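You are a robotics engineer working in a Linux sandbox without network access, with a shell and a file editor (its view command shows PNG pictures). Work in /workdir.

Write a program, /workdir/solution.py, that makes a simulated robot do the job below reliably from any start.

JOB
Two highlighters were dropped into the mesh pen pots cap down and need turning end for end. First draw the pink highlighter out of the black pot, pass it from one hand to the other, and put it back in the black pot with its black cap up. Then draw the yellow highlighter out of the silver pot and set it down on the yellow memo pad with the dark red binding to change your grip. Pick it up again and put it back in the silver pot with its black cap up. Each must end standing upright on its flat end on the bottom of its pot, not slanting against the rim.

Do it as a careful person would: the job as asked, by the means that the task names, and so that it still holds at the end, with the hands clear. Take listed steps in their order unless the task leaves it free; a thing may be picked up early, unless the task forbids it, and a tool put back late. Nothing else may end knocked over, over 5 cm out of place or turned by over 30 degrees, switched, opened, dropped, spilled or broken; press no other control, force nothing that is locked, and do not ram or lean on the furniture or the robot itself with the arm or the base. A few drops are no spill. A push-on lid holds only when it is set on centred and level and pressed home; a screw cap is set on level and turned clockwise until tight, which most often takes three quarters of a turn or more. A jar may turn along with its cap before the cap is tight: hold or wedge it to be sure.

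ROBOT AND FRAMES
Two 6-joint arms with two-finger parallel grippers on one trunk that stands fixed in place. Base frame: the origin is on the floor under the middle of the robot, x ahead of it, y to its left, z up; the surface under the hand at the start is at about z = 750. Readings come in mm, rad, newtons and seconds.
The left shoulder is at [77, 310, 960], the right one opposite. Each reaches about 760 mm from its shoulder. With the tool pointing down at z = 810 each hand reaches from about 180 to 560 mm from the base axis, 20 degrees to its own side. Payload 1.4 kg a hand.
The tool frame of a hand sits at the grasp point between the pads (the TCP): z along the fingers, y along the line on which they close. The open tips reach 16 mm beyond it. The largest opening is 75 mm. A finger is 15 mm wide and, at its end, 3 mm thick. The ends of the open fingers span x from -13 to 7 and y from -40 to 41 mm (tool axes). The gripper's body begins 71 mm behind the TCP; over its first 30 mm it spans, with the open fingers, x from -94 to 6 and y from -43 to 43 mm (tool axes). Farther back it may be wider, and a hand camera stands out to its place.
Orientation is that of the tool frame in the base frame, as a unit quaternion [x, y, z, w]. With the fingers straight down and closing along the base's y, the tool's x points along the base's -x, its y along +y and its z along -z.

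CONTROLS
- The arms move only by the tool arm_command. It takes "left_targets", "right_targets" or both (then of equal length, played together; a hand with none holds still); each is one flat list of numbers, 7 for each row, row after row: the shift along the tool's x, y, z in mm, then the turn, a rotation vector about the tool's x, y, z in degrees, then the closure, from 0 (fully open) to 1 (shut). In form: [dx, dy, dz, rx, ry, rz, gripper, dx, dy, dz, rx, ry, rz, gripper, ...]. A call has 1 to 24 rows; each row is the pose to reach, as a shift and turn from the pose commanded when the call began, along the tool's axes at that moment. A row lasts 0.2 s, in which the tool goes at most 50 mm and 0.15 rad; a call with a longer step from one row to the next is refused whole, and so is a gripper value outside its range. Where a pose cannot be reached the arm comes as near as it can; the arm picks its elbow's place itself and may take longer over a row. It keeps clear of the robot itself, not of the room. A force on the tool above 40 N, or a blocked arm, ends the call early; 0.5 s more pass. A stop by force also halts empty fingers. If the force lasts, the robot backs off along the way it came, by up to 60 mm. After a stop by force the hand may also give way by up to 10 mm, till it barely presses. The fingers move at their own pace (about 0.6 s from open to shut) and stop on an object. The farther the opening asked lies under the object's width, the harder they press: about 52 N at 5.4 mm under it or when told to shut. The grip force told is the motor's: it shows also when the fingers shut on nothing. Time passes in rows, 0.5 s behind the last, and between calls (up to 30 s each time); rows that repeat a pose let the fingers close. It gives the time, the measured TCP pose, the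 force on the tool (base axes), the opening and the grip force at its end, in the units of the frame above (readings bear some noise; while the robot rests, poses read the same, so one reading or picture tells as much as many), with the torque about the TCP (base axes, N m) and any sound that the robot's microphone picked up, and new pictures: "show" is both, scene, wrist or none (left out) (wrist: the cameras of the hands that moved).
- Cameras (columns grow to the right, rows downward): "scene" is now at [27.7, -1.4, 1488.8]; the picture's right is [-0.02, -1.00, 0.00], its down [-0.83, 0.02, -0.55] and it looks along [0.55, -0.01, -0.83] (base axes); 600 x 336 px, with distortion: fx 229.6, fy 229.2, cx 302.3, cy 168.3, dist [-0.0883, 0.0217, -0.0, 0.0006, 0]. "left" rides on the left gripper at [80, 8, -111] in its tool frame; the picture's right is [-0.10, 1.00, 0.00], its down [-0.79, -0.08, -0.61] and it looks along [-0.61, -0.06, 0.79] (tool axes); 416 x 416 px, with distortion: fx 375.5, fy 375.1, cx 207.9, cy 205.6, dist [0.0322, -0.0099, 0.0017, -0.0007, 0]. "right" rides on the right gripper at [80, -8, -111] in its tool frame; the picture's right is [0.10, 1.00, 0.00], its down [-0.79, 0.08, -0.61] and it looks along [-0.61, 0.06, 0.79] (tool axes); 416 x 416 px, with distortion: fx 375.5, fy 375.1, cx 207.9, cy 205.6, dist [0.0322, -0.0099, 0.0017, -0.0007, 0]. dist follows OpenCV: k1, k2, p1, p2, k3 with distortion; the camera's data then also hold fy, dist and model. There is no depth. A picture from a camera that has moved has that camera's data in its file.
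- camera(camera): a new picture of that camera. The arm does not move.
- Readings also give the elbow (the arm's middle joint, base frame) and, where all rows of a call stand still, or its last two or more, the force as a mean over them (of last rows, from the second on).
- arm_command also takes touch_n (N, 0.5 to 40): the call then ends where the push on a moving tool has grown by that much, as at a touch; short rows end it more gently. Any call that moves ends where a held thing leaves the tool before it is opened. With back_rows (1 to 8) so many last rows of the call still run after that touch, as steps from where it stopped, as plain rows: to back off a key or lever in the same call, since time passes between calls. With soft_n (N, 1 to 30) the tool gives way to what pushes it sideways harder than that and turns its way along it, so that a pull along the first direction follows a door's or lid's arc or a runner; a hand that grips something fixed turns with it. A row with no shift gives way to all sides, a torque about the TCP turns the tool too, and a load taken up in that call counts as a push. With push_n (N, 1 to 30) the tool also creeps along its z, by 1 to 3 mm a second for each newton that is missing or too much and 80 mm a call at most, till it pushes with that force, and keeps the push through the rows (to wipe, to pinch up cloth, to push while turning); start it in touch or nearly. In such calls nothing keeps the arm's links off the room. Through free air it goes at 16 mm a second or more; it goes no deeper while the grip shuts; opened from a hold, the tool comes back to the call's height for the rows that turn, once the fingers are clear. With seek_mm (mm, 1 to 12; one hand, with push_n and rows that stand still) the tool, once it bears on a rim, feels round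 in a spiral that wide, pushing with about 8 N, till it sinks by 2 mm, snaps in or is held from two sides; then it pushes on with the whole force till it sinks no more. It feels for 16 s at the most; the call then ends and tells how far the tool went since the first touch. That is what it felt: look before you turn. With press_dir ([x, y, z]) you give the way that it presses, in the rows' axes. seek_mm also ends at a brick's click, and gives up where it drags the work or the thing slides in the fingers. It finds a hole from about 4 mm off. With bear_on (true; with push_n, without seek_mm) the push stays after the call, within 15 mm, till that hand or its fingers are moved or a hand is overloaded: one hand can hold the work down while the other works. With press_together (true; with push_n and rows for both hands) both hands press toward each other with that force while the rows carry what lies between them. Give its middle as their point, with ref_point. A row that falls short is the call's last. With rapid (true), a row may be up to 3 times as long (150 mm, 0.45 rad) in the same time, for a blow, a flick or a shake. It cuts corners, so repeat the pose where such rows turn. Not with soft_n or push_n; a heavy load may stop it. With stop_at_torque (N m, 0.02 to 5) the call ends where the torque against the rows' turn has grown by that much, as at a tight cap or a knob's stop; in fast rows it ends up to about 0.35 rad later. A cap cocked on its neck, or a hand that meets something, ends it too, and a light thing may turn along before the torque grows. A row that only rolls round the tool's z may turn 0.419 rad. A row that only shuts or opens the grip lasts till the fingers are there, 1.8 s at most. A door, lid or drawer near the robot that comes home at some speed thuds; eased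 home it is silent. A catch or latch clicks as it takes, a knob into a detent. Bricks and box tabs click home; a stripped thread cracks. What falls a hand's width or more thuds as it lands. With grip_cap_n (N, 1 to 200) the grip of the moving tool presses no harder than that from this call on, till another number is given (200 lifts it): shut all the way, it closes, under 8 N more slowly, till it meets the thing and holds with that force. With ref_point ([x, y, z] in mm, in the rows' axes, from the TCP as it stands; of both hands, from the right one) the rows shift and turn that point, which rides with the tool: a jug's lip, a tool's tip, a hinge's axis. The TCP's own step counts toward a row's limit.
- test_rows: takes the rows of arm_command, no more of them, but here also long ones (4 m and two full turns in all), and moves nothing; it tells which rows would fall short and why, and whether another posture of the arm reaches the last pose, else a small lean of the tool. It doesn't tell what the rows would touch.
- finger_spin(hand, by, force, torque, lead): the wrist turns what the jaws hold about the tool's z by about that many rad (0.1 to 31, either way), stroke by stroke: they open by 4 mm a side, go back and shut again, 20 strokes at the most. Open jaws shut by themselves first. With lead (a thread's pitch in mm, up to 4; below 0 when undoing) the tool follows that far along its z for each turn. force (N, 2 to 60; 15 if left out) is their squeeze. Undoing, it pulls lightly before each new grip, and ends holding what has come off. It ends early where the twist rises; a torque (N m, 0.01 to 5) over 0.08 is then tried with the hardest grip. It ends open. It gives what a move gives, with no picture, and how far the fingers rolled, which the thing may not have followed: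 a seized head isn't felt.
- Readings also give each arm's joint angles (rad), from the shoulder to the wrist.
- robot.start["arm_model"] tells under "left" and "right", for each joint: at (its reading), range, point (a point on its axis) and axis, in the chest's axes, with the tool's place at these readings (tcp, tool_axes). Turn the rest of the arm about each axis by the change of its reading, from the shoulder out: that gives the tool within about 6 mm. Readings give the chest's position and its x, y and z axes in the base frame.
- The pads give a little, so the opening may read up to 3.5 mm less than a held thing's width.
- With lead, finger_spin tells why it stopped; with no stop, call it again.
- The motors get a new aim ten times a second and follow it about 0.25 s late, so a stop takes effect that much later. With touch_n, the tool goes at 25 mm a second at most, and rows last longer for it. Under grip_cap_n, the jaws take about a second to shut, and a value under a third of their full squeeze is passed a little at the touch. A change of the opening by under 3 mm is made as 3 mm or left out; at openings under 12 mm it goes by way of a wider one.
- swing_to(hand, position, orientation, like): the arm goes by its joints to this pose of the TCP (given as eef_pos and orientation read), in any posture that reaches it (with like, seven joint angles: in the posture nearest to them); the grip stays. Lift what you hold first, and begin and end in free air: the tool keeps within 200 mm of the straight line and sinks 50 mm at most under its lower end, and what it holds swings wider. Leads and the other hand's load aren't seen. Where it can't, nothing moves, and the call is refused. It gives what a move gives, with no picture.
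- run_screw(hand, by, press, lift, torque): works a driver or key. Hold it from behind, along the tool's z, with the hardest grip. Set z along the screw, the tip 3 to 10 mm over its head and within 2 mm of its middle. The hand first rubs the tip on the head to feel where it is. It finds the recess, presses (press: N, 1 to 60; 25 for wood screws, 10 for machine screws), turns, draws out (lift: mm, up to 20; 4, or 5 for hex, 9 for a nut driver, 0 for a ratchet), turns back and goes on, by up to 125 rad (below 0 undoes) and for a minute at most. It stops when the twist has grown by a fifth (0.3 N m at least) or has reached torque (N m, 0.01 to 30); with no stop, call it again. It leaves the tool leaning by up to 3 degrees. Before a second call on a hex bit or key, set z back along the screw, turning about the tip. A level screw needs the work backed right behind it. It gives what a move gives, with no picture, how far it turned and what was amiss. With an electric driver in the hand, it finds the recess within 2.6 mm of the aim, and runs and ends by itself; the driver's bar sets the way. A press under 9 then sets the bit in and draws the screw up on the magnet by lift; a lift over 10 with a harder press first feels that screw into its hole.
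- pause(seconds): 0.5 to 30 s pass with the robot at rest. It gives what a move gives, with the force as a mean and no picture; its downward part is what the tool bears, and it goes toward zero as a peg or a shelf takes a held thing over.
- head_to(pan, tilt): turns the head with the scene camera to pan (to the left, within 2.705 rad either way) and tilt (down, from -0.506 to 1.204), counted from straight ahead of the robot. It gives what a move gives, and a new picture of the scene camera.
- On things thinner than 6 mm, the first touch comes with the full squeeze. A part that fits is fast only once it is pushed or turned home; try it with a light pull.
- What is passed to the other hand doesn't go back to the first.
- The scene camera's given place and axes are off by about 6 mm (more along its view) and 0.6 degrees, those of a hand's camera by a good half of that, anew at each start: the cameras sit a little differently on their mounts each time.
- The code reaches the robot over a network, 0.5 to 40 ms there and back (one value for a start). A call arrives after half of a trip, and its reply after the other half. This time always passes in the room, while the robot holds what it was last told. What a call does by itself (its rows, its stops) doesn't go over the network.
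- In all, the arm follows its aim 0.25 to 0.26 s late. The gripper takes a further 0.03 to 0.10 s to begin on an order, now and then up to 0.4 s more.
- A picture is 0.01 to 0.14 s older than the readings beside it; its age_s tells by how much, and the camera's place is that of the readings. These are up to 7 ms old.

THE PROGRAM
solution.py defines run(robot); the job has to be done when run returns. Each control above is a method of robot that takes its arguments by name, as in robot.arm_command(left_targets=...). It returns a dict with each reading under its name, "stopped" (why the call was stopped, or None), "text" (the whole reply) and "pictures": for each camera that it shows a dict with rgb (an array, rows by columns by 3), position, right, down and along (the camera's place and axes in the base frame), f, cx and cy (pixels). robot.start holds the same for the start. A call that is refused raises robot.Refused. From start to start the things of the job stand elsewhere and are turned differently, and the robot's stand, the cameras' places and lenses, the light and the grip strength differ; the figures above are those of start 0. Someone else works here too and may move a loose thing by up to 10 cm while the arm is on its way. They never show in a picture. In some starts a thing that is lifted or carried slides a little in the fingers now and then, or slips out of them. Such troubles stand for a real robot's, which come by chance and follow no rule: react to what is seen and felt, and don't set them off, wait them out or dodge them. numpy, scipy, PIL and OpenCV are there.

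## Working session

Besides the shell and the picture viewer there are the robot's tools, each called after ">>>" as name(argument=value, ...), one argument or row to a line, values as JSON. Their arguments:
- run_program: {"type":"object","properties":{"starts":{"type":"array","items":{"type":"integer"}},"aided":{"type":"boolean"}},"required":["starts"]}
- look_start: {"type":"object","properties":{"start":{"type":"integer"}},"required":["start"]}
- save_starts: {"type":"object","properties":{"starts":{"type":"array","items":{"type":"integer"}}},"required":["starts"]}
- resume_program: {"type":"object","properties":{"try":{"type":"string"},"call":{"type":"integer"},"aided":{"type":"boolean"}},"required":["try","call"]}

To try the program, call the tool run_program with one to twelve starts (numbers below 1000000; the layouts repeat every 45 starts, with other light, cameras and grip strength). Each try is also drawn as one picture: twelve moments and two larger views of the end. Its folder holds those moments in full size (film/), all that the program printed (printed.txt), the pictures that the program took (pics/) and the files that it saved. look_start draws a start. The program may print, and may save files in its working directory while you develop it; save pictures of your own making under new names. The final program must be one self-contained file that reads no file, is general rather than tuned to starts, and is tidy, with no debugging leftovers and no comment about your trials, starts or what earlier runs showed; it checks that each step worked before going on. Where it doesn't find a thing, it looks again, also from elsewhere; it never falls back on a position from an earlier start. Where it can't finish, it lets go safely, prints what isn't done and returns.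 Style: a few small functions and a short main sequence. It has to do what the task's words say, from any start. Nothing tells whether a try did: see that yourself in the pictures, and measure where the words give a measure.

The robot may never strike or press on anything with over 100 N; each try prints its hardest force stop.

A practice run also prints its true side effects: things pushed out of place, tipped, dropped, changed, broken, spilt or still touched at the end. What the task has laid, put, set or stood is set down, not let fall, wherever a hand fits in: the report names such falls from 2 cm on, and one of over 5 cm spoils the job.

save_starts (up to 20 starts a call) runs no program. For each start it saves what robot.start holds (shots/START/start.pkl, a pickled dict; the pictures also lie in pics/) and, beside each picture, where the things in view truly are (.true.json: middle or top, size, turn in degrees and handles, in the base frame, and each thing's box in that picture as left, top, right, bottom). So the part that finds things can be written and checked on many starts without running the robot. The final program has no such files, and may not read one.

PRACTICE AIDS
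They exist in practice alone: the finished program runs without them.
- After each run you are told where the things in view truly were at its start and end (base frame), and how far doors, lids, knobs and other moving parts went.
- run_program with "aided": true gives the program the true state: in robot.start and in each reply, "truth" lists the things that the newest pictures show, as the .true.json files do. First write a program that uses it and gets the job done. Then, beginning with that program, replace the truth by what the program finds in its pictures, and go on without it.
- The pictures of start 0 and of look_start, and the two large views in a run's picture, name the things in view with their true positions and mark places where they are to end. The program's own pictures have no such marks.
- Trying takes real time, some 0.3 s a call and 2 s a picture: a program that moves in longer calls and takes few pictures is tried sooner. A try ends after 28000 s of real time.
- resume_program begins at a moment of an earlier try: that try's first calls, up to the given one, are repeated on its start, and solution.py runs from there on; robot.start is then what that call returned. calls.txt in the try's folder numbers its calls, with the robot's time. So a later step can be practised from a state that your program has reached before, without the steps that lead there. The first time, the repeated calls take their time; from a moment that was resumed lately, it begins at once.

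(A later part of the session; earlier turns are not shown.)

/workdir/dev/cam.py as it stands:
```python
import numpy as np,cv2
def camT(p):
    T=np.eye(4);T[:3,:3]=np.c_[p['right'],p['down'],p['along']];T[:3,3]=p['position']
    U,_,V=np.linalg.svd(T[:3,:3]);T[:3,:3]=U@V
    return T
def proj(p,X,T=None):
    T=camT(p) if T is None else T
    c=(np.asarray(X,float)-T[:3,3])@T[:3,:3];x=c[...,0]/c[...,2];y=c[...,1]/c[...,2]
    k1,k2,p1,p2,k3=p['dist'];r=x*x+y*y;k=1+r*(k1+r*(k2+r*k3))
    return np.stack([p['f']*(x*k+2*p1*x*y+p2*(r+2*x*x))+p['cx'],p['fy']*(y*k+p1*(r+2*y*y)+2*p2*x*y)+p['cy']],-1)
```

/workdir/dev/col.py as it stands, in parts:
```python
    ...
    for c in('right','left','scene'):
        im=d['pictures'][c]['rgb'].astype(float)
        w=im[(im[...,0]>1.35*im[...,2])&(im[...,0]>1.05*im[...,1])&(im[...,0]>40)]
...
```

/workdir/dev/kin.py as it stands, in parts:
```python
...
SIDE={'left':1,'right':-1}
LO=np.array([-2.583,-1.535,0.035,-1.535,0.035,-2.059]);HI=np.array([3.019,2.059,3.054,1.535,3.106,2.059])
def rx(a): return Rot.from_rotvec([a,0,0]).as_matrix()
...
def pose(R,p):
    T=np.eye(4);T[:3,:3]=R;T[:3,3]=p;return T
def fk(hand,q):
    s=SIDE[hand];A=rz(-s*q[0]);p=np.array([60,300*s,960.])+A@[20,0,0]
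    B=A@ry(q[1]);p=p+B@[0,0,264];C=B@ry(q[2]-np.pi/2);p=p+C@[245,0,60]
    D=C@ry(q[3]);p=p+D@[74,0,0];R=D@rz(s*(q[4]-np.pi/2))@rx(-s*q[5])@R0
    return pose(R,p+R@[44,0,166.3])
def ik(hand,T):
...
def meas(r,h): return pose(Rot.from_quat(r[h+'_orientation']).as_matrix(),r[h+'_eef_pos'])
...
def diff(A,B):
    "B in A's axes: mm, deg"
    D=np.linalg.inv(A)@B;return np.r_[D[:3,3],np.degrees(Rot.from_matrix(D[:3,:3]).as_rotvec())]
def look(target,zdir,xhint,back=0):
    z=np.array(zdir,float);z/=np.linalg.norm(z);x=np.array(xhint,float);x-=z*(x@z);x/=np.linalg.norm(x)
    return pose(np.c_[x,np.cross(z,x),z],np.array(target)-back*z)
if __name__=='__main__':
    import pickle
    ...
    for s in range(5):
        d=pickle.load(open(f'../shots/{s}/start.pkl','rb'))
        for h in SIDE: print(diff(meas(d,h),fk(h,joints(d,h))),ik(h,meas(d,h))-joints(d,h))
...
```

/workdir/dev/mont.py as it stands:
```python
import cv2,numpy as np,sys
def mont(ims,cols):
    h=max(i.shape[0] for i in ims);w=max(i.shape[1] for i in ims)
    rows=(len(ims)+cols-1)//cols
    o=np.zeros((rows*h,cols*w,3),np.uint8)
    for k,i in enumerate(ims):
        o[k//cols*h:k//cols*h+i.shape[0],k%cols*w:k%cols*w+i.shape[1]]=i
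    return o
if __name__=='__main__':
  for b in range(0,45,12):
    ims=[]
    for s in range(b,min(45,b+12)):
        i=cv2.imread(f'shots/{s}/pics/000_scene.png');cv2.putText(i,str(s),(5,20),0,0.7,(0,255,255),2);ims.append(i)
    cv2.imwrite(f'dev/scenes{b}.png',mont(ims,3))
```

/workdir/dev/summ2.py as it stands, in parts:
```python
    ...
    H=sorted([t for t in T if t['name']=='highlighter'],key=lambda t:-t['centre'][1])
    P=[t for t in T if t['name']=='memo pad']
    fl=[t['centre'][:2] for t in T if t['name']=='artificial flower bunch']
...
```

View /workdir/dev/z.png

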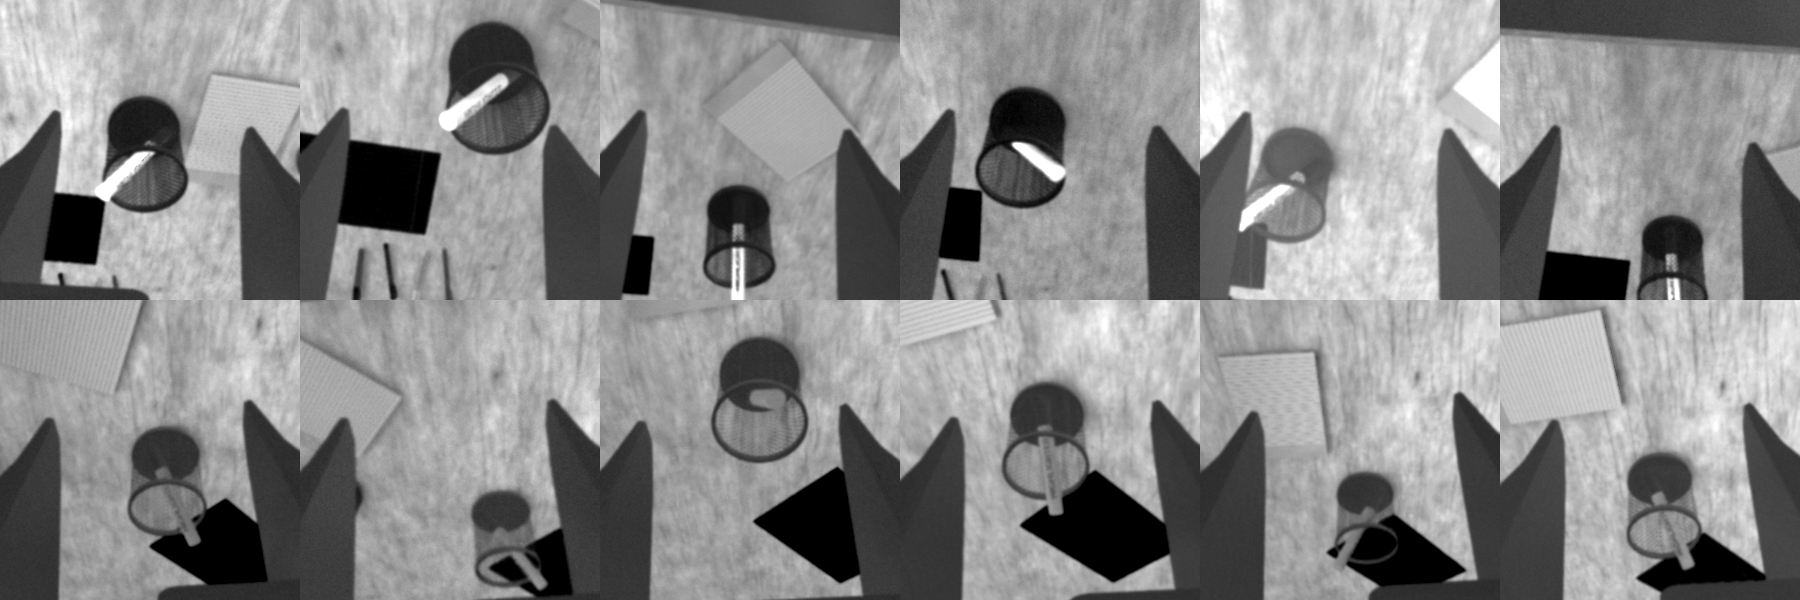

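```bash
cd /workdir/dev; cat > vis.py <<'E'
import numpy as np,cv2
from scipy.ndimage import map_coordinates
from scipy.spatial.transform import Rotation as Rot
from cam import camT
UP=np.array([0,0,1.]);TABLE=750.
def unit(v): return v/np.linalg.norm(v,axis=-1,keepdims=True)
def balance(rgb):
    im=rgb.astype(np.float32);r,g,b=cv2.split(cv2.blur(im,(5,5)))
    wood=(r>1.7*b)&(r>1.1*g)&(r<1.8*g)&(r>35)
    return im*(np.float32([100,78,42])/np.median(im[wood],0)) if wood.mean()>.05 else im
def project(p,T,X):
    c=(X-T[:3,3])@T[:3,:3];z=np.maximum(c[...,2],1);x=c[...,0]/z;y=c[...,1]/z
    k1,k2,p1,p2,k3=p['dist'];r=np.minimum(x*x+y*y,3);k=1+r*(k1+r*(k2+r*k3))
    return np.stack([p['f']*(x*k+2*p1*x*y+p2*(r+2*x*x))+p['cx'],p['fy']*(y*k+p1*(r+2*y*y)+2*p2*x*y)+p['cy']],-1)
def sample(img,uv): return map_coordinates(img,[uv[...,1],uv[...,0]],order=1,cval=np.nan)
DIM=dict(r=38.7,a=1.3,z=94.5,b=3.5,rb=36.5,ab=1.3,zb=3.5,bb=3.5,rs0=36.5,rs1=39.)
def ring(c,eye,r,a,b,n,sign):
    ph=np.arange(n)*2*np.pi/n;e=np.c_[np.cos(ph),np.sin(ph),0*ph];t=np.cross(UP,e)
    P=c+r*e;m=unit(np.cross(t,P-eye));m*=sign*np.sign((m*e).sum(-1,keepdims=True)+1e-9)
    return P+a*e*np.tanh(4*(m*e).sum(-1,keepdims=True))+b*UP*np.tanh(4*m[:,2:]),m
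def pot_outline(c,eye,D=DIM):
    parts=[ring(c+D['z']*UP,eye,D['r'],D['a'],D['b'],60,1),ring(c+D['z']*UP,eye,D['r'],D['a'],D['b'],40,-1),ring(c+D['zb']*UP,eye,D['rb'],D['ab'],D['bb'],60,1)]
    v=(eye-c)[:2];d=np.linalg.norm(v)
    if d>45:
        h=np.linspace(.15,.85,10)[:,None];r=D['rs0']+(D['rs1']-D['rs0'])*h
        for s in(1,-1):
            an=np.arctan2(v[1],v[0])+s*np.arccos(38/d);e=np.array([np.cos(an),np.sin(an),0])
            parts.append((c+r*e+98*h*UP,np.tile(e,(10,1))))
    return np.vstack([p for p,_ in parts]),np.vstack([m for _,m in parts])
def edges(p,T,F,P,M,reach):
    uv=project(p,T,P);tt=np.cross(M,P-T[:3,3]);tn=unit(project(p,T,P+unit(tt)*.5)-uv)
    n=np.c_[tn[:,1],-tn[:,0]];n*=np.sign(((project(p,T,P+M*.5)-uv)*n).sum(-1,keepdims=True))
    s=np.arange(-reach-1,reach+1.01,.5)
    prof=np.mean([sample(F,uv[:,None]+s[:,None]*n[:,None]+k*tn[:,None]) for k in(-2,-1,0,1,2)],0)
    g=np.nan_to_num(prof[:,2:]-prof[:,:-2]);s=s[1:-1]
    i=np.clip(np.argmax(g*np.exp(-.5*(s/reach)**2),1),1,len(s)-2);k=np.arange(len(i))
    a,b,c=g[k,i-1],g[k,i],g[k,i+1];off=s[i]+.5*np.clip(.5*(a-c)/np.minimum(a-2*b+c,-1e-6),-1,1)
    return uv+off[:,None]*n,n,b,off
def moved(T,x):
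    U=T.copy();U[:3,:3]=Rot.from_rotvec(np.radians(x[3:6])).as_matrix()@T[:3,:3];U[:3,3]+=x[:3];return U
def pot_feature(im,black):
    F=im[...,0]-im[...,2]
    if black: F=np.maximum(F,(im[...,1]-110)*.8)
    return cv2.GaussianBlur(np.clip(F,-25,90),(0,0),.7)
def search(p,T,F,c,span):
    G=cv2.GaussianBlur(F,(0,0),2);gx,gy=cv2.Sobel(G,cv2.CV_32F,1,0)/8,cv2.Sobel(G,cv2.CV_32F,0,1)/8
    P,M=pot_outline(c,T[:3,3]);_,n,_,_=edges(p,T,F,P,M,2)
    g=np.arange(-span,span+1,3.);D=np.stack(np.meshgrid(g,g,[-15,0,15]),-1).reshape(-1,3)
    uv=np.rint(project(p,T,P[None]+D[:,None])).astype(int);h,w=F.shape
    ok=(uv[...,0]>=0)&(uv[...,0]<w)&(uv[...,1]>=0)&(uv[...,1]<h);u,v=uv[...,0]*ok,uv[...,1]*ok
    sc=(np.clip(gx[v,u]*n[:,0]+gy[v,u]*n[:,1],-2,4)*ok).mean(1)
    return D[sc.argmax()],sc.max()
def pad_outline(c,yaw,eye):
    a=np.array([np.cos(yaw),np.sin(yaw),0]);b=np.cross(UP,a);P=[];M=[]
    for u,v,hu,hv in((a,b,52.5,74),(-a,b,52.5,74),(b,a,74,52.5),(-b,a,74,52.5)):
        q=c+u*hu+np.linspace(-.9,.9,15)[:,None]*hv*v+8*UP
        m=unit(np.cross(v,q-eye));m*=np.sign(m@u)[:,None];P.append(q);M.append(m)
    return np.vstack(P),np.vstack(M)
E
cat > t1.py <<'E'
import pickle,json,sys
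from vis import *
from kin import *
from mont import mont
from scipy.optimize import least_squares
np.set_printoptions(precision=1,suppress=True,linewidth=200)
def truth(s):
    T=[t for c in('scene','left','right') for t in json.load(open(f'../shots/{s}/pics/000_{c}.true.json'))['things']]
    pots={tuple((t.get('centre') or t['top'])[:2]) for t in T if t['name'].startswith('pen pot')}
    pots=sorted(pots,key=lambda c:-c[1]);pad=[t for t in T if t['name']=='memo pad'][0]
    return [np.r_[c,750.] for c in pots],pad
def fitpot(p,c,black,D=DIM):
    im=balance(p['rgb']);F=pot_feature(im,black);T=camT(p)
    d,sc=search(p,T,F,c,45);x=np.r_[-d,0,0,0]
    for reach in(6,4,3,2,2):
        U=moved(T,x);P,M=pot_outline(c,U[:3,3],D);e,n,g,off=edges(p,U,F,P,M,reach);w=np.clip((g-2)/8,0,1)
        f=lambda x:np.r_[w*((project(p,moved(T,x),P)-e)*n).sum(1),x[:3]/60,x[3:]/10]
        x=least_squares(f,x,loss='cauchy',f_scale=reach/4).x
    U=moved(T,x);P,M=pot_outline(c,U[:3,3],D);e,n,g,off=edges(p,U,F,P,M,2);w=np.clip((g-2)/8,0,1)
    return U,x,sc,(w*(abs(off)<.7)).mean(),(P,M,e,n,w,off)
if __name__=='__main__':
  ims=[];data=[]
  for s in range(45):
    d=pickle.load(open(f'../shots/{s}/start.pkl','rb'));pots,pad=truth(s)
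    if len(pots)<2: print(s,'pots',pots);continue
    for h,c in zip(('left','right'),pots):
        p=d['pictures'][h];uv=project(p,camT(p),c+50*UP)
        if not(140<uv[0]<290 and 60<uv[1]<290):continue
        U,x,sc,q,(P,M,e,n,w,off)=fitpot(p,c,h=='left')
        tcp=U@np.linalg.inv(camT(p))@meas(d,h)
        print(s,h,x,'tcp',tcp[:3,3]-meas(d,h)[:3,3],round(sc,2),round(q,2))
        data.append((s,h,c,x,e,n,w,len(P)))
        if len(ims)<12:
            S=2.5;im=cv2.resize(p['rgb'][...,::-1],None,fx=S,fy=S,interpolation=cv2.INTER_CUBIC);uv=project(p,U,P)
            for a,ww in zip(uv,w): cv2.circle(im,tuple(((a+.5)*S).astype(int)),1,(0,255,0) if ww>.5 else(0,0,255),-1)
            m=(uv.mean(0)*S).astype(int);ims.append(im[max(0,m[1]-200):m[1]+200,m[0]-150:m[0]+150])
  cv2.imwrite('z.png',mont(ims,6));pickle.dump(data,open('potdata.pkl','wb'))
E
time python3 t1.py
```

```text
0 right [-4.3 -1.5 -8.1  1.9 -2.4 -0.3] tcp [ 0.2  1.6 -4.4] 2.44 0.46
1 right [  3.3   1.3 -15.9  -1.   -1.9  -0.4] tcp [  6.9  -1.2 -13.4] 2.09 0.43
2 left [ 0.7  2.2 -7.5 -0.1 -1.6 -0.1] tcp [ 3.7  2.  -5.3] 2.94 0.54
2 right [ -4.    9.  -19.6   3.4  -5.1   0.1] tcp [  5.6  15.4 -11.6] 2.65 0.56
3 right [  0.8  13.2 -15.3   3.1  -1.4   0.6] tcp [  3.3  19.9 -12.8] 2.82 0.49
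4 left [ -3.3   3.  -11.   -0.3  -1.8   0. ] tcp [ 0.2  2.4 -8.4] 2.55 0.53
4 right [10.6 -5.5 -4.8 -1.   1.1  0.1] tcp [ 8.4 -7.4 -6.5] 2.52 0.44
5 right [-10.1  -6.9 -15.2   2.1  -4.4   0.5] tcp [-1.7 -2.2 -8.3] 2.32 0.45
6 left [  0.4  -4.  -10.    0.2  -1.8  -0.8] tcp [ 3.7 -4.9 -7.5] 3.05 0.5
6 right [  7.3  -7.1 -15.8  -1.2  -1.5  -0.4] tcp [ 10.2 -10.  -13.8] 2.64 0.44
7 right [ 7.7 -7.5 -5.8  0.5  0.6 -0.8] tcp [ 6.8 -7.6 -6.5] 2.3 0.43
8 left [  3.7   6.6 -10.1   0.2  -2.8   0.3] tcp [ 9.1  7.3 -6. ] 3.12 0.58
8 right [  2.8  12.4 -16.9  -2.7  -1.6   2.4] tcp [  5.4  10.7 -15. ] 2.81 0.49
9 pots [array([562., -63., 750.])]
10 right [ -1.4   2.6 -23.6   0.5  -3.8   0.1] tcp [  5.6   3.7 -18. ] 2.34 0.47
12 left [ 2.2 -0.2 -1.9  2.   0.2 -0.6] tcp [ 1.8  2.8 -2.4] 3.23 0.55
12 right [  9.9  -4.6 -14.8  -0.4  -0.5  -0.7] tcp [ 10.9  -6.4 -14.2] 2.54 0.46
13 left [12.8 -3.3 -3.3  3.7  3.4  0.5] tcp [ 6.1  4.7 -8.4] 1.83 0.34
13 right [ -1.7   3.6 -19.6   2.   -4.    0.4] tcp [  5.7   7.9 -13.6] 2.39 0.44
14 right [-1.8 -0.6 -8.1  0.1 -2.4 -0. ] tcp [ 2.7 -0.5 -4.7] 2.67 0.51
15 left [ 5.7 -7.8 -0.3  0.7  0.  -1. ] tcp [ 5.5 -8.  -0.5] 3.18 0.56
15 right [ 6.6 -6.4 -7.8  1.5  0.7 -1. ] tcp [ 5.4 -4.9 -8.5] 3.06 0.5
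16 left [ 3.3  1.6 -4.7  1.1 -0.5 -0.2] tcp [ 4.2  3.3 -4.1] 3.18 0.6
16 right [  5.6  -7.2 -11.1   0.7   1.   -0.9] tcp [  3.8  -7.  -12.4] 2.7 0.49
17 pots [array([ 450., -130.,  750.])]
18 right [  8.5  15.6 -15.3  -1.7  -0.2   1.2] tcp [  8.8  14.  -15.1] 2.47 0.4
19 right [  0.3  -1.6 -10.7   0.4  -1.8  -0.6] tcp [ 3.9 -1.6 -8. ] 2.11 0.36
20 right [ 5.8 -8.9 -5.6 -0.1  2.3 -0.4] tcp [ 1.4 -9.6 -8.7] 2.51 0.46
21 right [ 11.4 -17.3  -7.3   0.4   1.9  -1.2] tcp [  7.8 -18.2  -9.9] 2.61 0.45
22 left [ 2.7  8.9 -8.  -1.  -0.   0.7] tcp [ 2.9  8.  -7.8] 2.76 0.55
22 right [  4.3  -1.9 -11.2  -3.4  -0.9   0. ] tcp [  6.1  -8.5 -10.3] 2.26 0.41
23 right [  4.    4.1 -10.7  -0.7  -1.    0.1] tcp [ 6.   2.8 -9.4] 2.84 0.51
24 pots [array([ 450., -130.,  750.])]
25 left [ 4.7 -4.2 -2.7 -0.8  1.4  0.2] tcp [ 1.9 -5.4 -4.6] 2.59 0.47
25 right [ -0.1  -2.5 -14.6   1.1  -1.   -0.5] tcp [  1.8  -1.1 -13.1] 2.11 0.33
26 left [ 8.6 -3.4 -6.6  2.6  1.4 -0.9] tcp [ 5.7  0.4 -8.8] 3.12 0.55
26 right [ 5.3 -2.7 -5.7  2.   0.4 -0.5] tcp [ 4.7  0.3 -5.8] 2.83 0.5
27 right [ 9.9 -7.1 -8.3 -3.1  0.7 -0.2] tcp [  8.6 -13.4  -9.5] 2.4 0.52
28 left [  2.2  12.9 -11.6  -2.2  -0.8   0.8] tcp [  3.8   9.8 -10.2] 2.92 0.56
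28 right [ 16.7   3.5 -11.6  -1.7   0.2   0.6] tcp [ 16.3   1.  -12.1] 2.66 0.46
29 pots [array([400., -80., 750.])]
30 right [  5.5  -4.  -21.3   2.7  -1.2  -1.1] tcp [  8.   -0.3 -19. ] 2.7 0.46
31 right [  0.3   2.  -12.6  -0.9  -1.2   0.1] tcp [  2.5   0.4 -11. ] 2.38 0.47
32 right [-1.1 -0.8 -5.6 -1.1 -0.8 -0.1] tcp [ 0.5 -3.1 -4.6] 2.89 0.5
33 right [-5.2 -4.3 -7.1  2.3  0.3 -0.4] tcp [-5.7 -0.4 -7.1] 2.12 0.34
34 right [ 3.3 -6.6 -7.9  0.  -1.  -1.1] tcp [ 5.5 -8.1 -6.4] 2.72 0.47
35 pots [array([ 400., -180.,  750.])]
36 right [-3.8 -1.  -9.9  1.5 -0.2 -0.4] tcp [-3.4  1.3 -9.4] 2.74 0.49
38 right [  4.2   0.1 -10.1  -0.8  -0.7  -0. ] tcp [ 5.5 -1.5 -9.2] 2.64 0.46
39 pots [array([500., -80., 750.])]
40 right [  6.1  -5.5 -14.1  -1.   -2.8  -0.3] tcp [ 11.5  -7.8 -10.1] 2.69 0.51
41 right [  8.   -0.6 -16.4  -1.7  -1.9   0.2] tcp [ 11.5  -3.6 -13.8] 2.39 0.45
42 right [  0.4  -1.7 -14.6   1.5  -0.5  -0.4] tcp [  1.4   0.7 -13.7] 2.46 0.44
43 left [ 3.8 -5.8 -6.7  1.9  0.4 -0.4] tcp [ 2.9 -2.6 -7.5] 2.89 0.53
43 right [ -6.8  -0.5 -11.6   2.   -3.2   0. ] tcp [-0.8  3.2 -6.6] 2.37 0.44
44 right [ 6.2 -7.8 -6.7  0.7  1.7 -1.4] tcp [ 3.  -8.4 -9. ] 2.57 0.42
real	0m4.293s
user	0m3.578s
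sys	0m0.802s
```

View /workdir/dev/z.png

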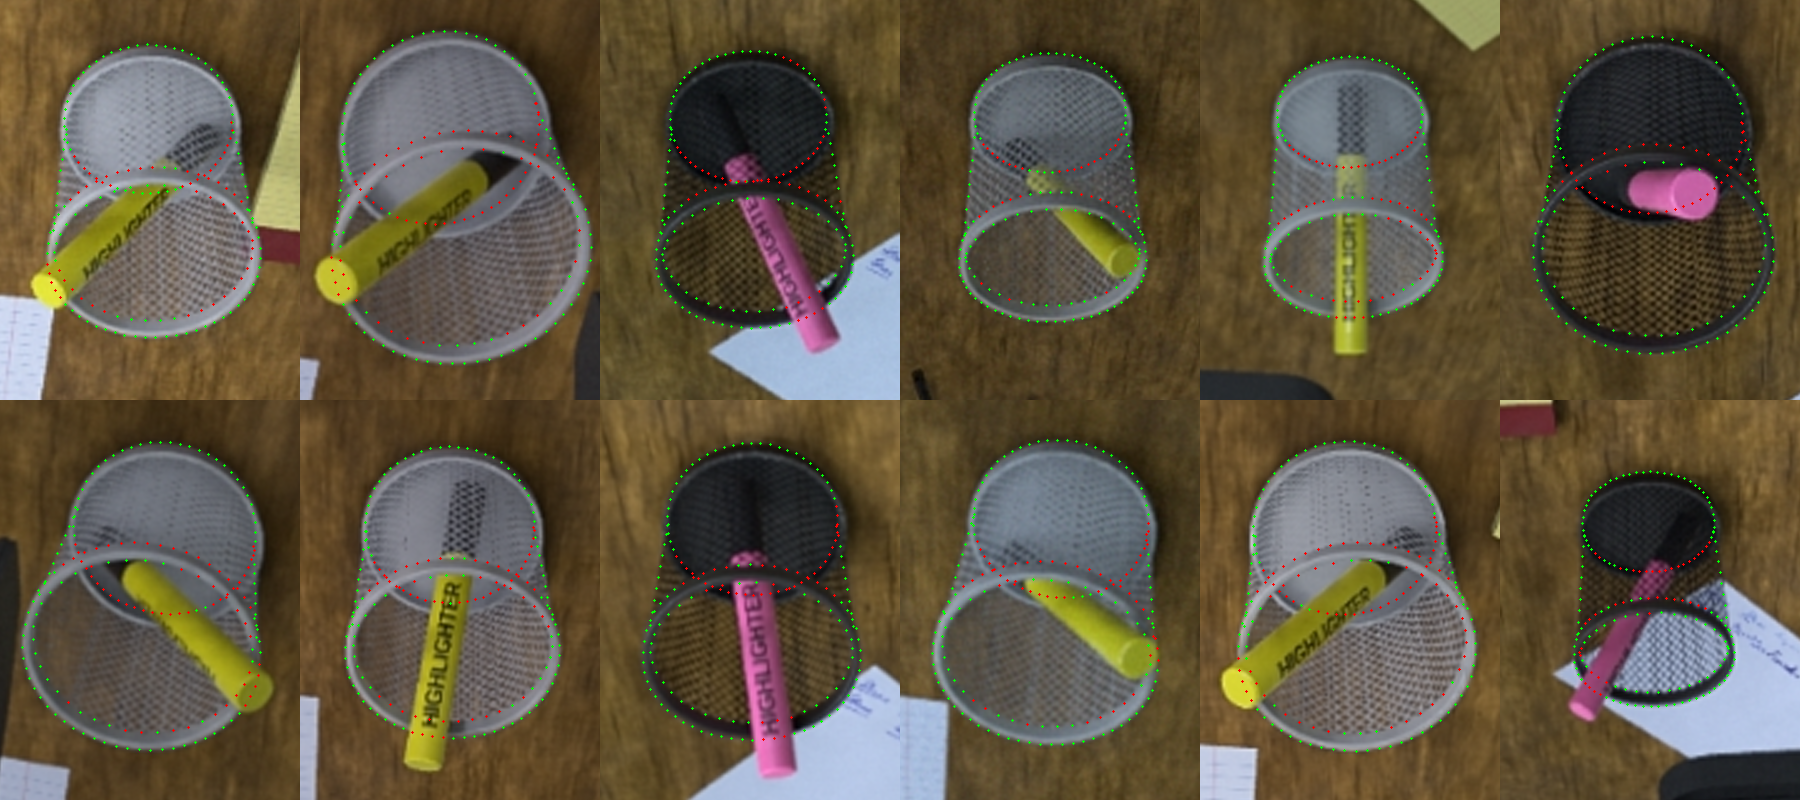

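```bash
cd /workdir/dev; cat > t2.py <<'E'
from t1 import *
import vis
items=[]
for s in range(45):
    d=pickle.load(open(f'../shots/{s}/start.pkl','rb'));pots,pad=truth(s)
    if len(pots)<2: continue
    for h,c in zip(('left','right'),pots):
        p=d['pictures'][h];uv=project(p,camT(p),c+50*UP)
        if 140<uv[0]<290 and 60<uv[1]<290: items.append((p,c,h=='left',s,meas(d,h)))
log=pickle.load(open('../runs/006_start0/log.pkl','rb'));pots,_=truth(0)
for k,r in enumerate(log[:-8]):
    for h,c in zip(('left','right'),pots):
        if h in r['pictures'] and r['pictures'][h]['along'][2]<-.3: items.append((r['pictures'][h],c,h=='left',100+k,meas(r,h)))
D=dict(r=38.7,a=1.3,z=94.5,b=3.5,rb=38.7,ab=1.3,zb=3.5,bb=3.5,rs0=39,rs1=39.)
for black in(True,False):
  D1=dict(D);I=[i for i in items if i[2]==black]
  for it in range(4):
    fits=[fitpot(p,c,b,D1) for p,c,b,_,_ in I]
    keys=['a','b','rb','zb','bb','rs0','rs1']
    def mk(v):
        E=dict(D1);E.update(zip(keys,v));E['r']=40-E['a'];E['z']=98-E['b'];return E
    v0=np.array([D1[k] for k in keys]);H=0;g=0
    for (p,c,b,_,_),(U,x,sc,q,(P,M,e,n,w,off)) in zip(I,fits):
        def res(z):
            V=moved(U,z[:6]);return ((project(p,V,pot_outline(c,U[:3,3],mk(v0+z[6:]))[0])-e)*n).sum(1)
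        z=np.zeros(6+len(keys));r0=res(z);J=np.array([(res(z+1e-3*u)-r0)/1e-3 for u in np.eye(len(z))]).T
        W=w**2/(1+(r0/.6)**2);A=J.T@(W[:,None]*J)+1e-4*np.eye(len(z));bb=J.T@(W*r0)
        S=np.linalg.solve(A[:6,:6],A[:6,6:]);H=H+A[6:,6:]-A[6:,:6]@S;g=g+bb[6:]-S.T@bb[:6]
    D1=mk(v0-1.5*np.linalg.solve(H,g));print(black,{k:round(float(v),2) for k,v in D1.items()},np.mean([f[3] for f in fits]).round(3))
  tc=np.array([np.r_[(f[0]@np.linalg.inv(camT(i[0]))@i[4])[:3,3]-i[4][:3,3],f[1][3:],f[3]*10] for i,f in zip(I,fits)])
  st=np.array([i[3]<100 for i in I]);print(tc[st].mean(0),tc[st].std(0));print(tc[~st])
E
time python3 t2.py
```

```text
True {'r': 38.36, 'a': 1.64, 'z': 95.05, 'b': 2.95, 'rb': 38.54, 'ab': 1.3, 'zb': 9.81, 'bb': 4.49, 'rs0': 38.77, 'rs1': 38.46} 0.53
True {'r': 38.44, 'a': 1.56, 'z': 94.92, 'b': 3.08, 'rb': 38.89, 'ab': 1.3, 'zb': 8.68, 'bb': 4.06, 'rs0': 39.31, 'rs1': 38.36} 0.567
True {'r': 38.44, 'a': 1.56, 'z': 94.92, 'b': 3.08, 'rb': 38.87, 'ab': 1.3, 'zb': 8.76, 'bb': 4.0, 'rs0': 39.26, 'rs1': 38.27} 0.625
True {'r': 38.44, 'a': 1.56, 'z': 94.92, 'b': 3.08, 'rb': 38.88, 'ab': 1.3, 'zb': 8.7, 'bb': 4.0, 'rs0': 39.24, 'rs1': 38.28} 0.625
[ 5.5  2.2 -6.1  0.3  0.  -0.   6.8] [2.2 6.5 2.6 2.  1.5 0.6 0.8]
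[[  2.4   2.4  -7.6  -2.4   1.5   1.    5.1]
 [ -2.1   2.1 -10.8  -2.2   1.6   1.8   4.9]
 [  2.7   4.6  -5.1  -2.4   1.3   0.8   5.2]
 [  2.   -2.8  -0.1  -1.8   2.4   1.9   5. ]
 [  3.3  10.1 -12.5  -2.5   0.6   0.7   5. ]
 [  1.9   0.4  -8.   -2.3   1.6   2.7   5. ]]
False {'r': 38.24, 'a': 1.76, 'z': 95.08, 'b': 2.92, 'rb': 38.72, 'ab': 1.3, 'zb': 8.83, 'bb': 3.17, 'rs0': 38.89, 'rs1': 38.34} 0.487
False {'r': 38.26, 'a': 1.74, 'z': 94.97, 'b': 3.03, 'rb': 38.95, 'ab': 1.3, 'zb': 9.18, 'bb': 4.22, 'rs0': 39.35, 'rs1': 38.19} 0.542
False {'r': 38.25, 'a': 1.75, 'z': 95.0, 'b': 3.0, 'rb': 38.94, 'ab': 1.3, 'zb': 9.77, 'bb': 4.49, 'rs0': 39.36, 'rs1': 38.13} 0.559
False {'r': 38.26, 'a': 1.74, 'z': 94.99, 'b': 3.01, 'rb': 38.95, 'ab': 1.3, 'zb': 9.92, 'bb': 4.63, 'rs0': 39.43, 'rs1': 38.09} 0.545
[ 7.3 -0.8 -9.8 -0.4 -0.5  0.2  5.8] [4.2 7.  3.8 1.8 1.8 0.8 0.5]
[[ 0.9 -0.9  2.1  0.8 -1.6  1.2  3.9]
 [-4.   5.7  0.4  0.6 -1.7 -7.5  1.5]
 [ 2.5  0.8  2.9  1.2 -1.4  4.1  5. ]
 [41.9  9.5 -1.1  0.9 -2.2 31.4  3.4]
 [-3.4 -4.7 -0.9  1.5 -0.3  5.   2.7]
 [ 0.1  0.6  2.2  0.7 -1.5  0.8  4. ]]
real	0m19.134s
user	0m16.542s
sys	0m2.789s
```

```bash
cd /workdir/dev; sed -i "s/keys=\['a','b','rb','zb','bb','rs0','rs1'\]/keys=['r','a','b','rb','bb','rs0','rs1']/; s/E\['r'\]=40-E\['a'\];/E['zb']=E['bb'];/; s/^D=dict.*/D=dict(r=40.3,a=1.7,z=94.8,b=3.2,rb=40.8,ab=1.3,zb=4.2,bb=4.2,rs0=41.2,rs1=40.2)/" t2.py; python3 t2.py | grep -v "^True.*0\.5[0-9]*$"
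```

```text
True {'r': 40.37, 'a': 1.64, 'z': 94.77, 'b': 3.23, 'rb': 40.88, 'ab': 1.3, 'zb': 4.23, 'bb': 4.23, 'rs0': 40.95, 'rs1': 40.37} 0.629
True {'r': 40.38, 'a': 1.64, 'z': 94.76, 'b': 3.24, 'rb': 40.9, 'ab': 1.3, 'zb': 4.22, 'bb': 4.22, 'rs0': 40.83, 'rs1': 40.47} 0.63
True {'r': 40.38, 'a': 1.64, 'z': 94.76, 'b': 3.24, 'rb': 40.91, 'ab': 1.3, 'zb': 4.2, 'bb': 4.2, 'rs0': 40.79, 'rs1': 40.49} 0.627
True {'r': 40.38, 'a': 1.64, 'z': 94.76, 'b': 3.24, 'rb': 40.91, 'ab': 1.3, 'zb': 4.21, 'bb': 4.21, 'rs0': 40.77, 'rs1': 40.5} 0.628
[-8.6  3.2  7.6  0.3  0.  -0.   6.9] [2.  6.2 3.  2.  1.5 0.7 0.8]
[[-4.4  5.8  0.4 -2.4  1.5  1.4  5.3]
 [-2.8 10.7 -2.7 -2.   1.8 -3.4  4.6]
 [-3.7  3.7  3.8 -2.5  1.4  0.8  5.4]
 [-0.9  5.7  6.  -1.8  2.5  1.6  5.1]
 [-8.3 11.4 -6.4 -2.4  0.6 -2.4  4.9]
 [-4.8  3.3 -0.3 -2.3  1.6  3.   5. ]]
False {'r': 40.42, 'a': 1.83, 'z': 94.83, 'b': 3.17, 'rb': 41.16, 'ab': 1.3, 'zb': 4.65, 'bb': 4.65, 'rs0': 41.28, 'rs1': 40.42} 0.555
False {'r': 40.44, 'a': 1.84, 'z': 94.82, 'b': 3.18, 'rb': 41.25, 'ab': 1.3, 'zb': 4.78, 'bb': 4.78, 'rs0': 41.3, 'rs1': 40.46} 0.552
False {'r': 40.45, 'a': 1.85, 'z': 94.83, 'b': 3.17, 'rb': 41.27, 'ab': 1.3, 'zb': 4.94, 'bb': 4.94, 'rs0': 41.33, 'rs1': 40.47} 0.54
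False {'r': 40.45, 'a': 1.85, 'z': 94.83, 'b': 3.17, 'rb': 41.26, 'ab': 1.3, 'zb': 5.05, 'bb': 5.05, 'rs0': 41.33, 'rs1': 40.47} 0.539
[-7.2 -1.4  5.  -0.5 -0.6  0.2  5.8] [4.5 7.3 4.  1.8 1.8 0.9 0.6]
[[ -7.   -5.7  11.7   0.8  -1.5   1.3   3.9]
 [-11.3   8.8   9.7   0.6  -1.7  -8.9   0.8]
 [ -2.6  -1.1  12.2   1.   -1.4  -1.8   3.8]
 [ 45.7  -0.6   5.5   1.   -2.2  33.    3.1]
 [-14.7  -5.3   6.3   1.4  -0.3   7.1   2. ]
 [ -7.7  -3.7  11.4   0.7  -1.5   1.    4.2]]
```

```bash
cd /workdir/dev; python3 - <<'E'
import cv2,numpy as np
from mont import mont
def g(f,y,x,h=170,w=210):
    i=cv2.imread(f)[y:y+h,x:x+w];return cv2.resize(i,None,fx=2.8,fy=2.8,interpolation=cv2.INTER_CUBIC)
cv2.imwrite('z.png',mont([g('../shots/2/pics/000_left.png',0,10),g('../shots/13/pics/000_left.png',0,65),g('../runs/006_start0/pics/009_left.png',70,80)],3))
E
```

```text
(no output)
```

View /workdir/dev/z.png

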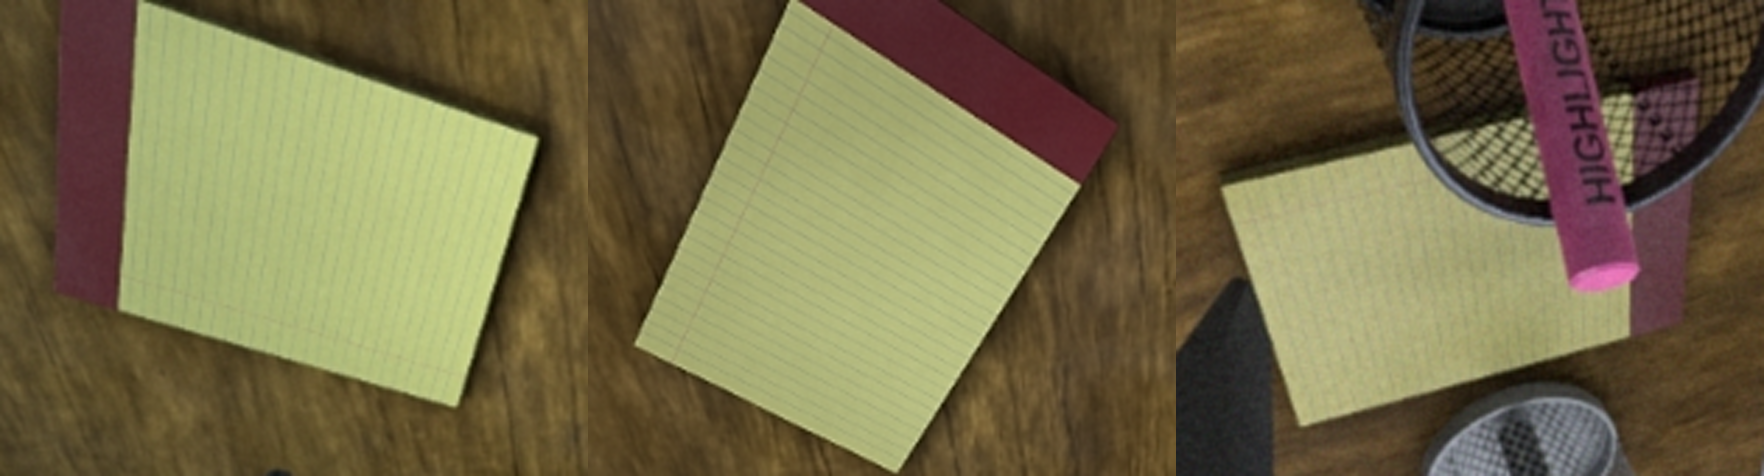

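```bash
cd /workdir/dev; cat > t3.py <<'E'
from t1 import *
def sheet(c,yaw,eye,bind):
    a=np.array([np.cos(yaw),np.sin(yaw),0]);b=np.cross(UP,a);P=[];M=[];c=c-b*bind/2;hl=74-bind/2
    for u,v,hu,hv in((a,b,52.5,hl),(-a,b,52.5,hl),(b,a,hl,52.5),(-b,a,hl,52.5)):
        q=c+u*hu+np.linspace(-.9,.9,15)[:,None]*hv*v+8*UP
        m=unit(np.cross(v,q-eye));m*=np.sign(m@u)[:,None];P.append(q);M.append(m)
    return np.vstack(P),np.vstack(M)
def dims(k,top,z0):
    return dict(r=40.38*k,a=1.64,z=top-3.2,b=3.2,rb=40.9*k,ab=1.3,zb=4.2+z0,bb=4.2,rs0=40.8*k,rs1=40.5*k)
out=[]
for s in range(45):
    d=pickle.load(open(f'../shots/{s}/start.pkl','rb'));pots,pad=truth(s)
    if len(pots)<2: continue
    for h,c in zip(('left','right'),pots):
        p=d['pictures'][h];T=camT(p);uv=project(p,T,c+50*UP);pc=np.r_[pad['centre'][:2],750.];yaw=np.radians(pad['yaw'])
        P,M=sheet(pc,yaw,T[:3,3],22);u=project(p,T,P)
        if not(140<uv[0]<290 and 60<uv[1]<290) or ((u>5)&(u<411)).all(1).mean()<.9:continue
        U,x,*_=fitpot(p,c,h=='left',dims(.975,96,0))
        im=balance(p['rgb']);F=pot_feature(im,h=='left');G=cv2.GaussianBlur(-im[...,1],(0,0),.7)
        z=np.r_[x,0,0,0,22,.975,96,0]
        for reach in(25,15,8,4,2,2):
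            U=moved(T,z[:6]);eye=U[:3,3]
            m1=lambda z:sheet(pc+np.r_[z[6:8],0],yaw+np.radians(z[8]),eye,z[9]);m2=lambda z:pot_outline(c,eye,dims(*z[10:]))
            e1,n1,g1,o1=edges(p,U,G,*m1(z),reach);e2,n2,g2,o2=edges(p,U,F,*m2(z),min(reach,4));w1=np.clip((g1-10)/15,0,1);w2=np.clip((g2-2)/8,0,1)*.5
            f=lambda z:np.r_[w1*((project(p,moved(T,z[:6]),m1(z)[0])-e1)*n1).sum(1),w2*((project(p,moved(T,z[:6]),m2(z)[0])-e2)*n2).sum(1),z[6:8]/1.,z[8]/1,z[12]*10]
            z=least_squares(f,z,loss='cauchy',f_scale=reach/4).x
        tcp=(moved(T,z[:6])@np.linalg.inv(T)@meas(d,h))[:3,3]-meas(d,h)[:3,3]
        print(s,h,'tcp',tcp,'rot',z[3:6],'rot pot only',x[3:],z[6:10],'R %.2f H %.1f'%(z[10]*42.02,z[11]),(w1*(abs(o1)<.5)).mean().round(2))
E
python3 t3.py
```

```text
0 right tcp [-3.7  1.9  0.3] rot [ 1.4 -1.9 -0.2] rot pot only [ 1.4 -1.6 -0. ] [-0.1 -1.7 -0.3 22.7] R 40.96 H 95.0 0.85
2 left tcp [-0.6  0.3 -0.1] rot [-0.4 -1.1  0.8] rot pot only [-0.5 -1.2  0.5] [-0.5 -0.1  0.2 22. ] R 40.91 H 95.8 1.0
3 right tcp [-3.6 11.  -6.7] rot [ 2.9 -1.1  2.3] rot pot only [ 2.8 -1.2  1.5] [-0.6  0.1  0.3 22.3] R 41.17 H 96.3 0.94
8 left tcp [ 3.5 -4.8 -3.1] rot [-0.1 -2.7  2.7] rot pot only [-0.2 -2.9  0.6] [-0.  -0.1 -0.1 22.5] R 40.71 H 95.5 0.88
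10 right tcp [  1.9   9.6 -13.8] rot [-0.2 -3.3 -1.6] rot pot only [-0.1 -3.   0.4] [-0.1 -2.  -0.9 22.1] R 41.04 H 94.9 0.82
12 left tcp [-3.1  0.8  3.1] rot [1.8 0.6 0.1] rot pot only [ 1.8  0.3 -0.3] [-0.3 -0.1  0.3 21.9] R 40.85 H 96.4 1.0
15 left tcp [3.8 0.8 4. ] rot [ 0.3  0.5 -2.4] rot pot only [ 0.2  0.1 -0.9] [-0.2 -0.1 -0.4 22.5] R 40.66 H 96.0 1.0
16 left tcp [-0.3  1.5  1. ] rot [ 0.6 -0.1  0.6] rot pot only [ 0.7 -0.1 -0. ] [-0.2 -0.2 -0.  22.1] R 40.87 H 95.4 0.95
16 right tcp [-5.5 -0.  -5.6] rot [ 0.1  1.1 -2.6] rot pot only [ 0.1  1.6 -0.6] [-0.2  0.1 -0.8 22. ] R 41.55 H 95.2 0.88
21 right tcp [ 1.7 -6.8 -3. ] rot [-0.5  2.2 -3.9] rot pot only [-0.3  2.6 -1. ] [ 0.1 -0.3 -0.1 22. ] R 41.49 H 95.0 0.87
22 left tcp [-0.6  3.8 -3.4] rot [-1.3  0.5  2.3] rot pot only [-1.3  0.5  1.2] [-0.   0.1  0.3 22.6] R 40.76 H 95.4 0.93
22 right tcp [-2.5 -6.8 -4.6] rot [-4.2 -1.   0.9] rot pot only [-3.8 -0.   0.3] [-0.  -0.5 -0.3 21.3] R 41.72 H 93.7 0.9
25 right tcp [-4.7  5.4 -5.7] rot [ 0.1 -0.7 -1.7] rot pot only [ 0.7 -0.1 -0.1] [-0.  -0.5 -0.5 21.6] R 42.03 H 93.9 1.0
27 right tcp [ 1.4 -8.9 -3.2] rot [-3.7  0.8 -0.8] rot pot only [-3.7  1.1 -0.2] [-0.1  0.  -0.6 22. ] R 41.26 H 95.8 0.58
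28 right tcp [ 6.9  0.4 -7. ] rot [-2.5 -0.   1.1] rot pot only [-2.5  0.3  1.2] [ 0.1 -0.   0.1 22.6] R 41.43 H 95.6 1.0
30 right tcp [ -0.2   4.9 -13.4] rot [ 2.4 -1.1 -2.2] rot pot only [ 2.3 -0.9 -0.8] [-0.  -0.1 -0.7 22.7] R 41.20 H 95.5 0.94
32 right tcp [-5.9  2.4 -1. ] rot [-1.5 -0.6 -0.9] rot pot only [-1.6 -0.6  0. ] [-0.   0.  -0.  23.2] R 40.92 H 95.4 0.9
34 right tcp [-8.2 -4.3  6.1] rot [-0.8 -0.9 -1.7] rot pot only [-0.9 -1.  -0.6] [ 0.  -0.2  0.7 19.4] R 41.90 H 97.7 0.44
38 right tcp [-2.6 -2.2 -1.4] rot [-1.1 -0.3  0.4] rot pot only [-1.3 -0.2  0.3] [-1.6  0.1  0.1 22. ] R 41.47 H 95.8 1.0
40 right tcp [ 2.   1.5 -3.6] rot [-1.6 -2.7 -2.3] rot pot only [-1.6 -2.7 -0.1] [-0.6  0.1 -0.4 22.3] R 41.30 H 96.2 0.94
41 right tcp [ 3.7 -3.1 -7.3] rot [-2.4 -1.6  0.5] rot pot only [-2.4 -1.4  0.5] [-0.  -0.1 -0.7 22. ] R 41.34 H 95.5 0.67
```

```bash
cd /workdir/dev; cat > mv.py <<'E'
from kin import *
import time
class Mover:
    def __init__(s,robot): s.robot=robot;s.cmd={h:meas(robot.start,h) for h in SIDE};s.log=[];s.grip={h:0 for h in SIDE}
    def go(s,h,T,grip=None,show=None,hold=1,line=False,step=(40,8),**kw):
        if grip is not None: s.grip[h]=grip
        q0=ik(h,s.cmd[h]);q1=ik(h,T);n=1
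        while True:
            if line:
                d=diff(s.cmd[h],T);P=[s.cmd[h]@pose(Rot.from_rotvec(np.radians(d[3:])*k/n).as_matrix(),d[:3]*k/n) for k in range(n+1)]
            else: P=[fk(h,q0+(q1-q0)*k/n) for k in range(n+1)]
            D=np.array([diff(a,b) for a,b in zip(P,P[1:])])
            if np.linalg.norm(D[:,:3],axis=1).max()<step[0] and np.linalg.norm(D[:,3:],axis=1).max()<step[1]:break
            n+=1
        P=P[1:]+[T]*hold
        while P:
            part,P=P[:24],P[24:]
            rows=[float(v) for p in part for v in np.r_[diff(s.cmd[h],p),s.grip[h]]]
            r=s.robot.arm_command(**{h+'_targets':rows},**({'show':show} if show and not P else {}),**kw);s.cmd[h]=part[-1]
            if r['stopped']: print('STOP',r['stopped']);break
        r['cmd']=T;r['hand']=h;s.log.append(r);return r
E
cat > ../solution.py <<'E'
import sys,os,pickle,time
sys.path.insert(0,'/workdir/dev')
from mv import *
from cam import camT
np.set_printoptions(precision=1,suppress=True,linewidth=200)
def run(robot):
    m=Mover(robot);rng=np.random.default_rng(1)
    pad=[t for t in robot.start['truth'] if t['name']=='memo pad'][0];c=np.array(pad['centre'])
    home=lambda h:m.go(h,look([280,380*SIDE[h],1040],[0,0,-1],[-1,0,0]))
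    home('left');home('right')
    for h in SIDE:
        mount=np.linalg.inv(meas(robot.start,h))@camT(robot.start['pictures'][h]);n=0
        while n<22:
            el=rng.uniform(.6,1.55);az=rng.uniform(-np.pi,np.pi);v=np.array([np.cos(el)*np.cos(az),np.cos(el)*np.sin(az),np.sin(el)])
            C=look(c,-v,rng.normal(size=3),rng.uniform(290,360));C[:3,:3]=C[:3,:3]@rx(-.22)
            T=C@np.linalg.inv(mount);q=ik(h,T)
            if q is None or (q<LO+.1).any() or (q>HI-.1).any() or q[2]<.6 or q[2]>2.5:continue
            q0=ik(h,m.cmd[h]);ok=True
            for k in np.linspace(0,1,10):
                U=fk(h,q0+(q-q0)*k);X=np.array([[0,0,16],[-90,0,-50],[100,0,-120],[-44,0,-200]])@U[:3,:3].T+U[:3,3]
                ok&=X[:,2].min()>900 and X[:,0].min()>150 and X[:,1].max()<390+(X[:,2].min()>960)*100
            if not ok: continue
            r=m.go(h,T,show='wrist');n+=1
            if n%5==0:
                for d in(12,-12):
                    U=T.copy();U[:3,3]+=[d,d,d];U[:3,:3]=U[:3,:3]@Rot.from_rotvec(np.array([d,d,d])*.004).as_matrix();m.go(h,U,hold=0);m.go(h,T,show='wrist')
        home(h)
    pickle.dump(m.log,open('log.pkl','wb'))
E
```

```text
(no output)
```

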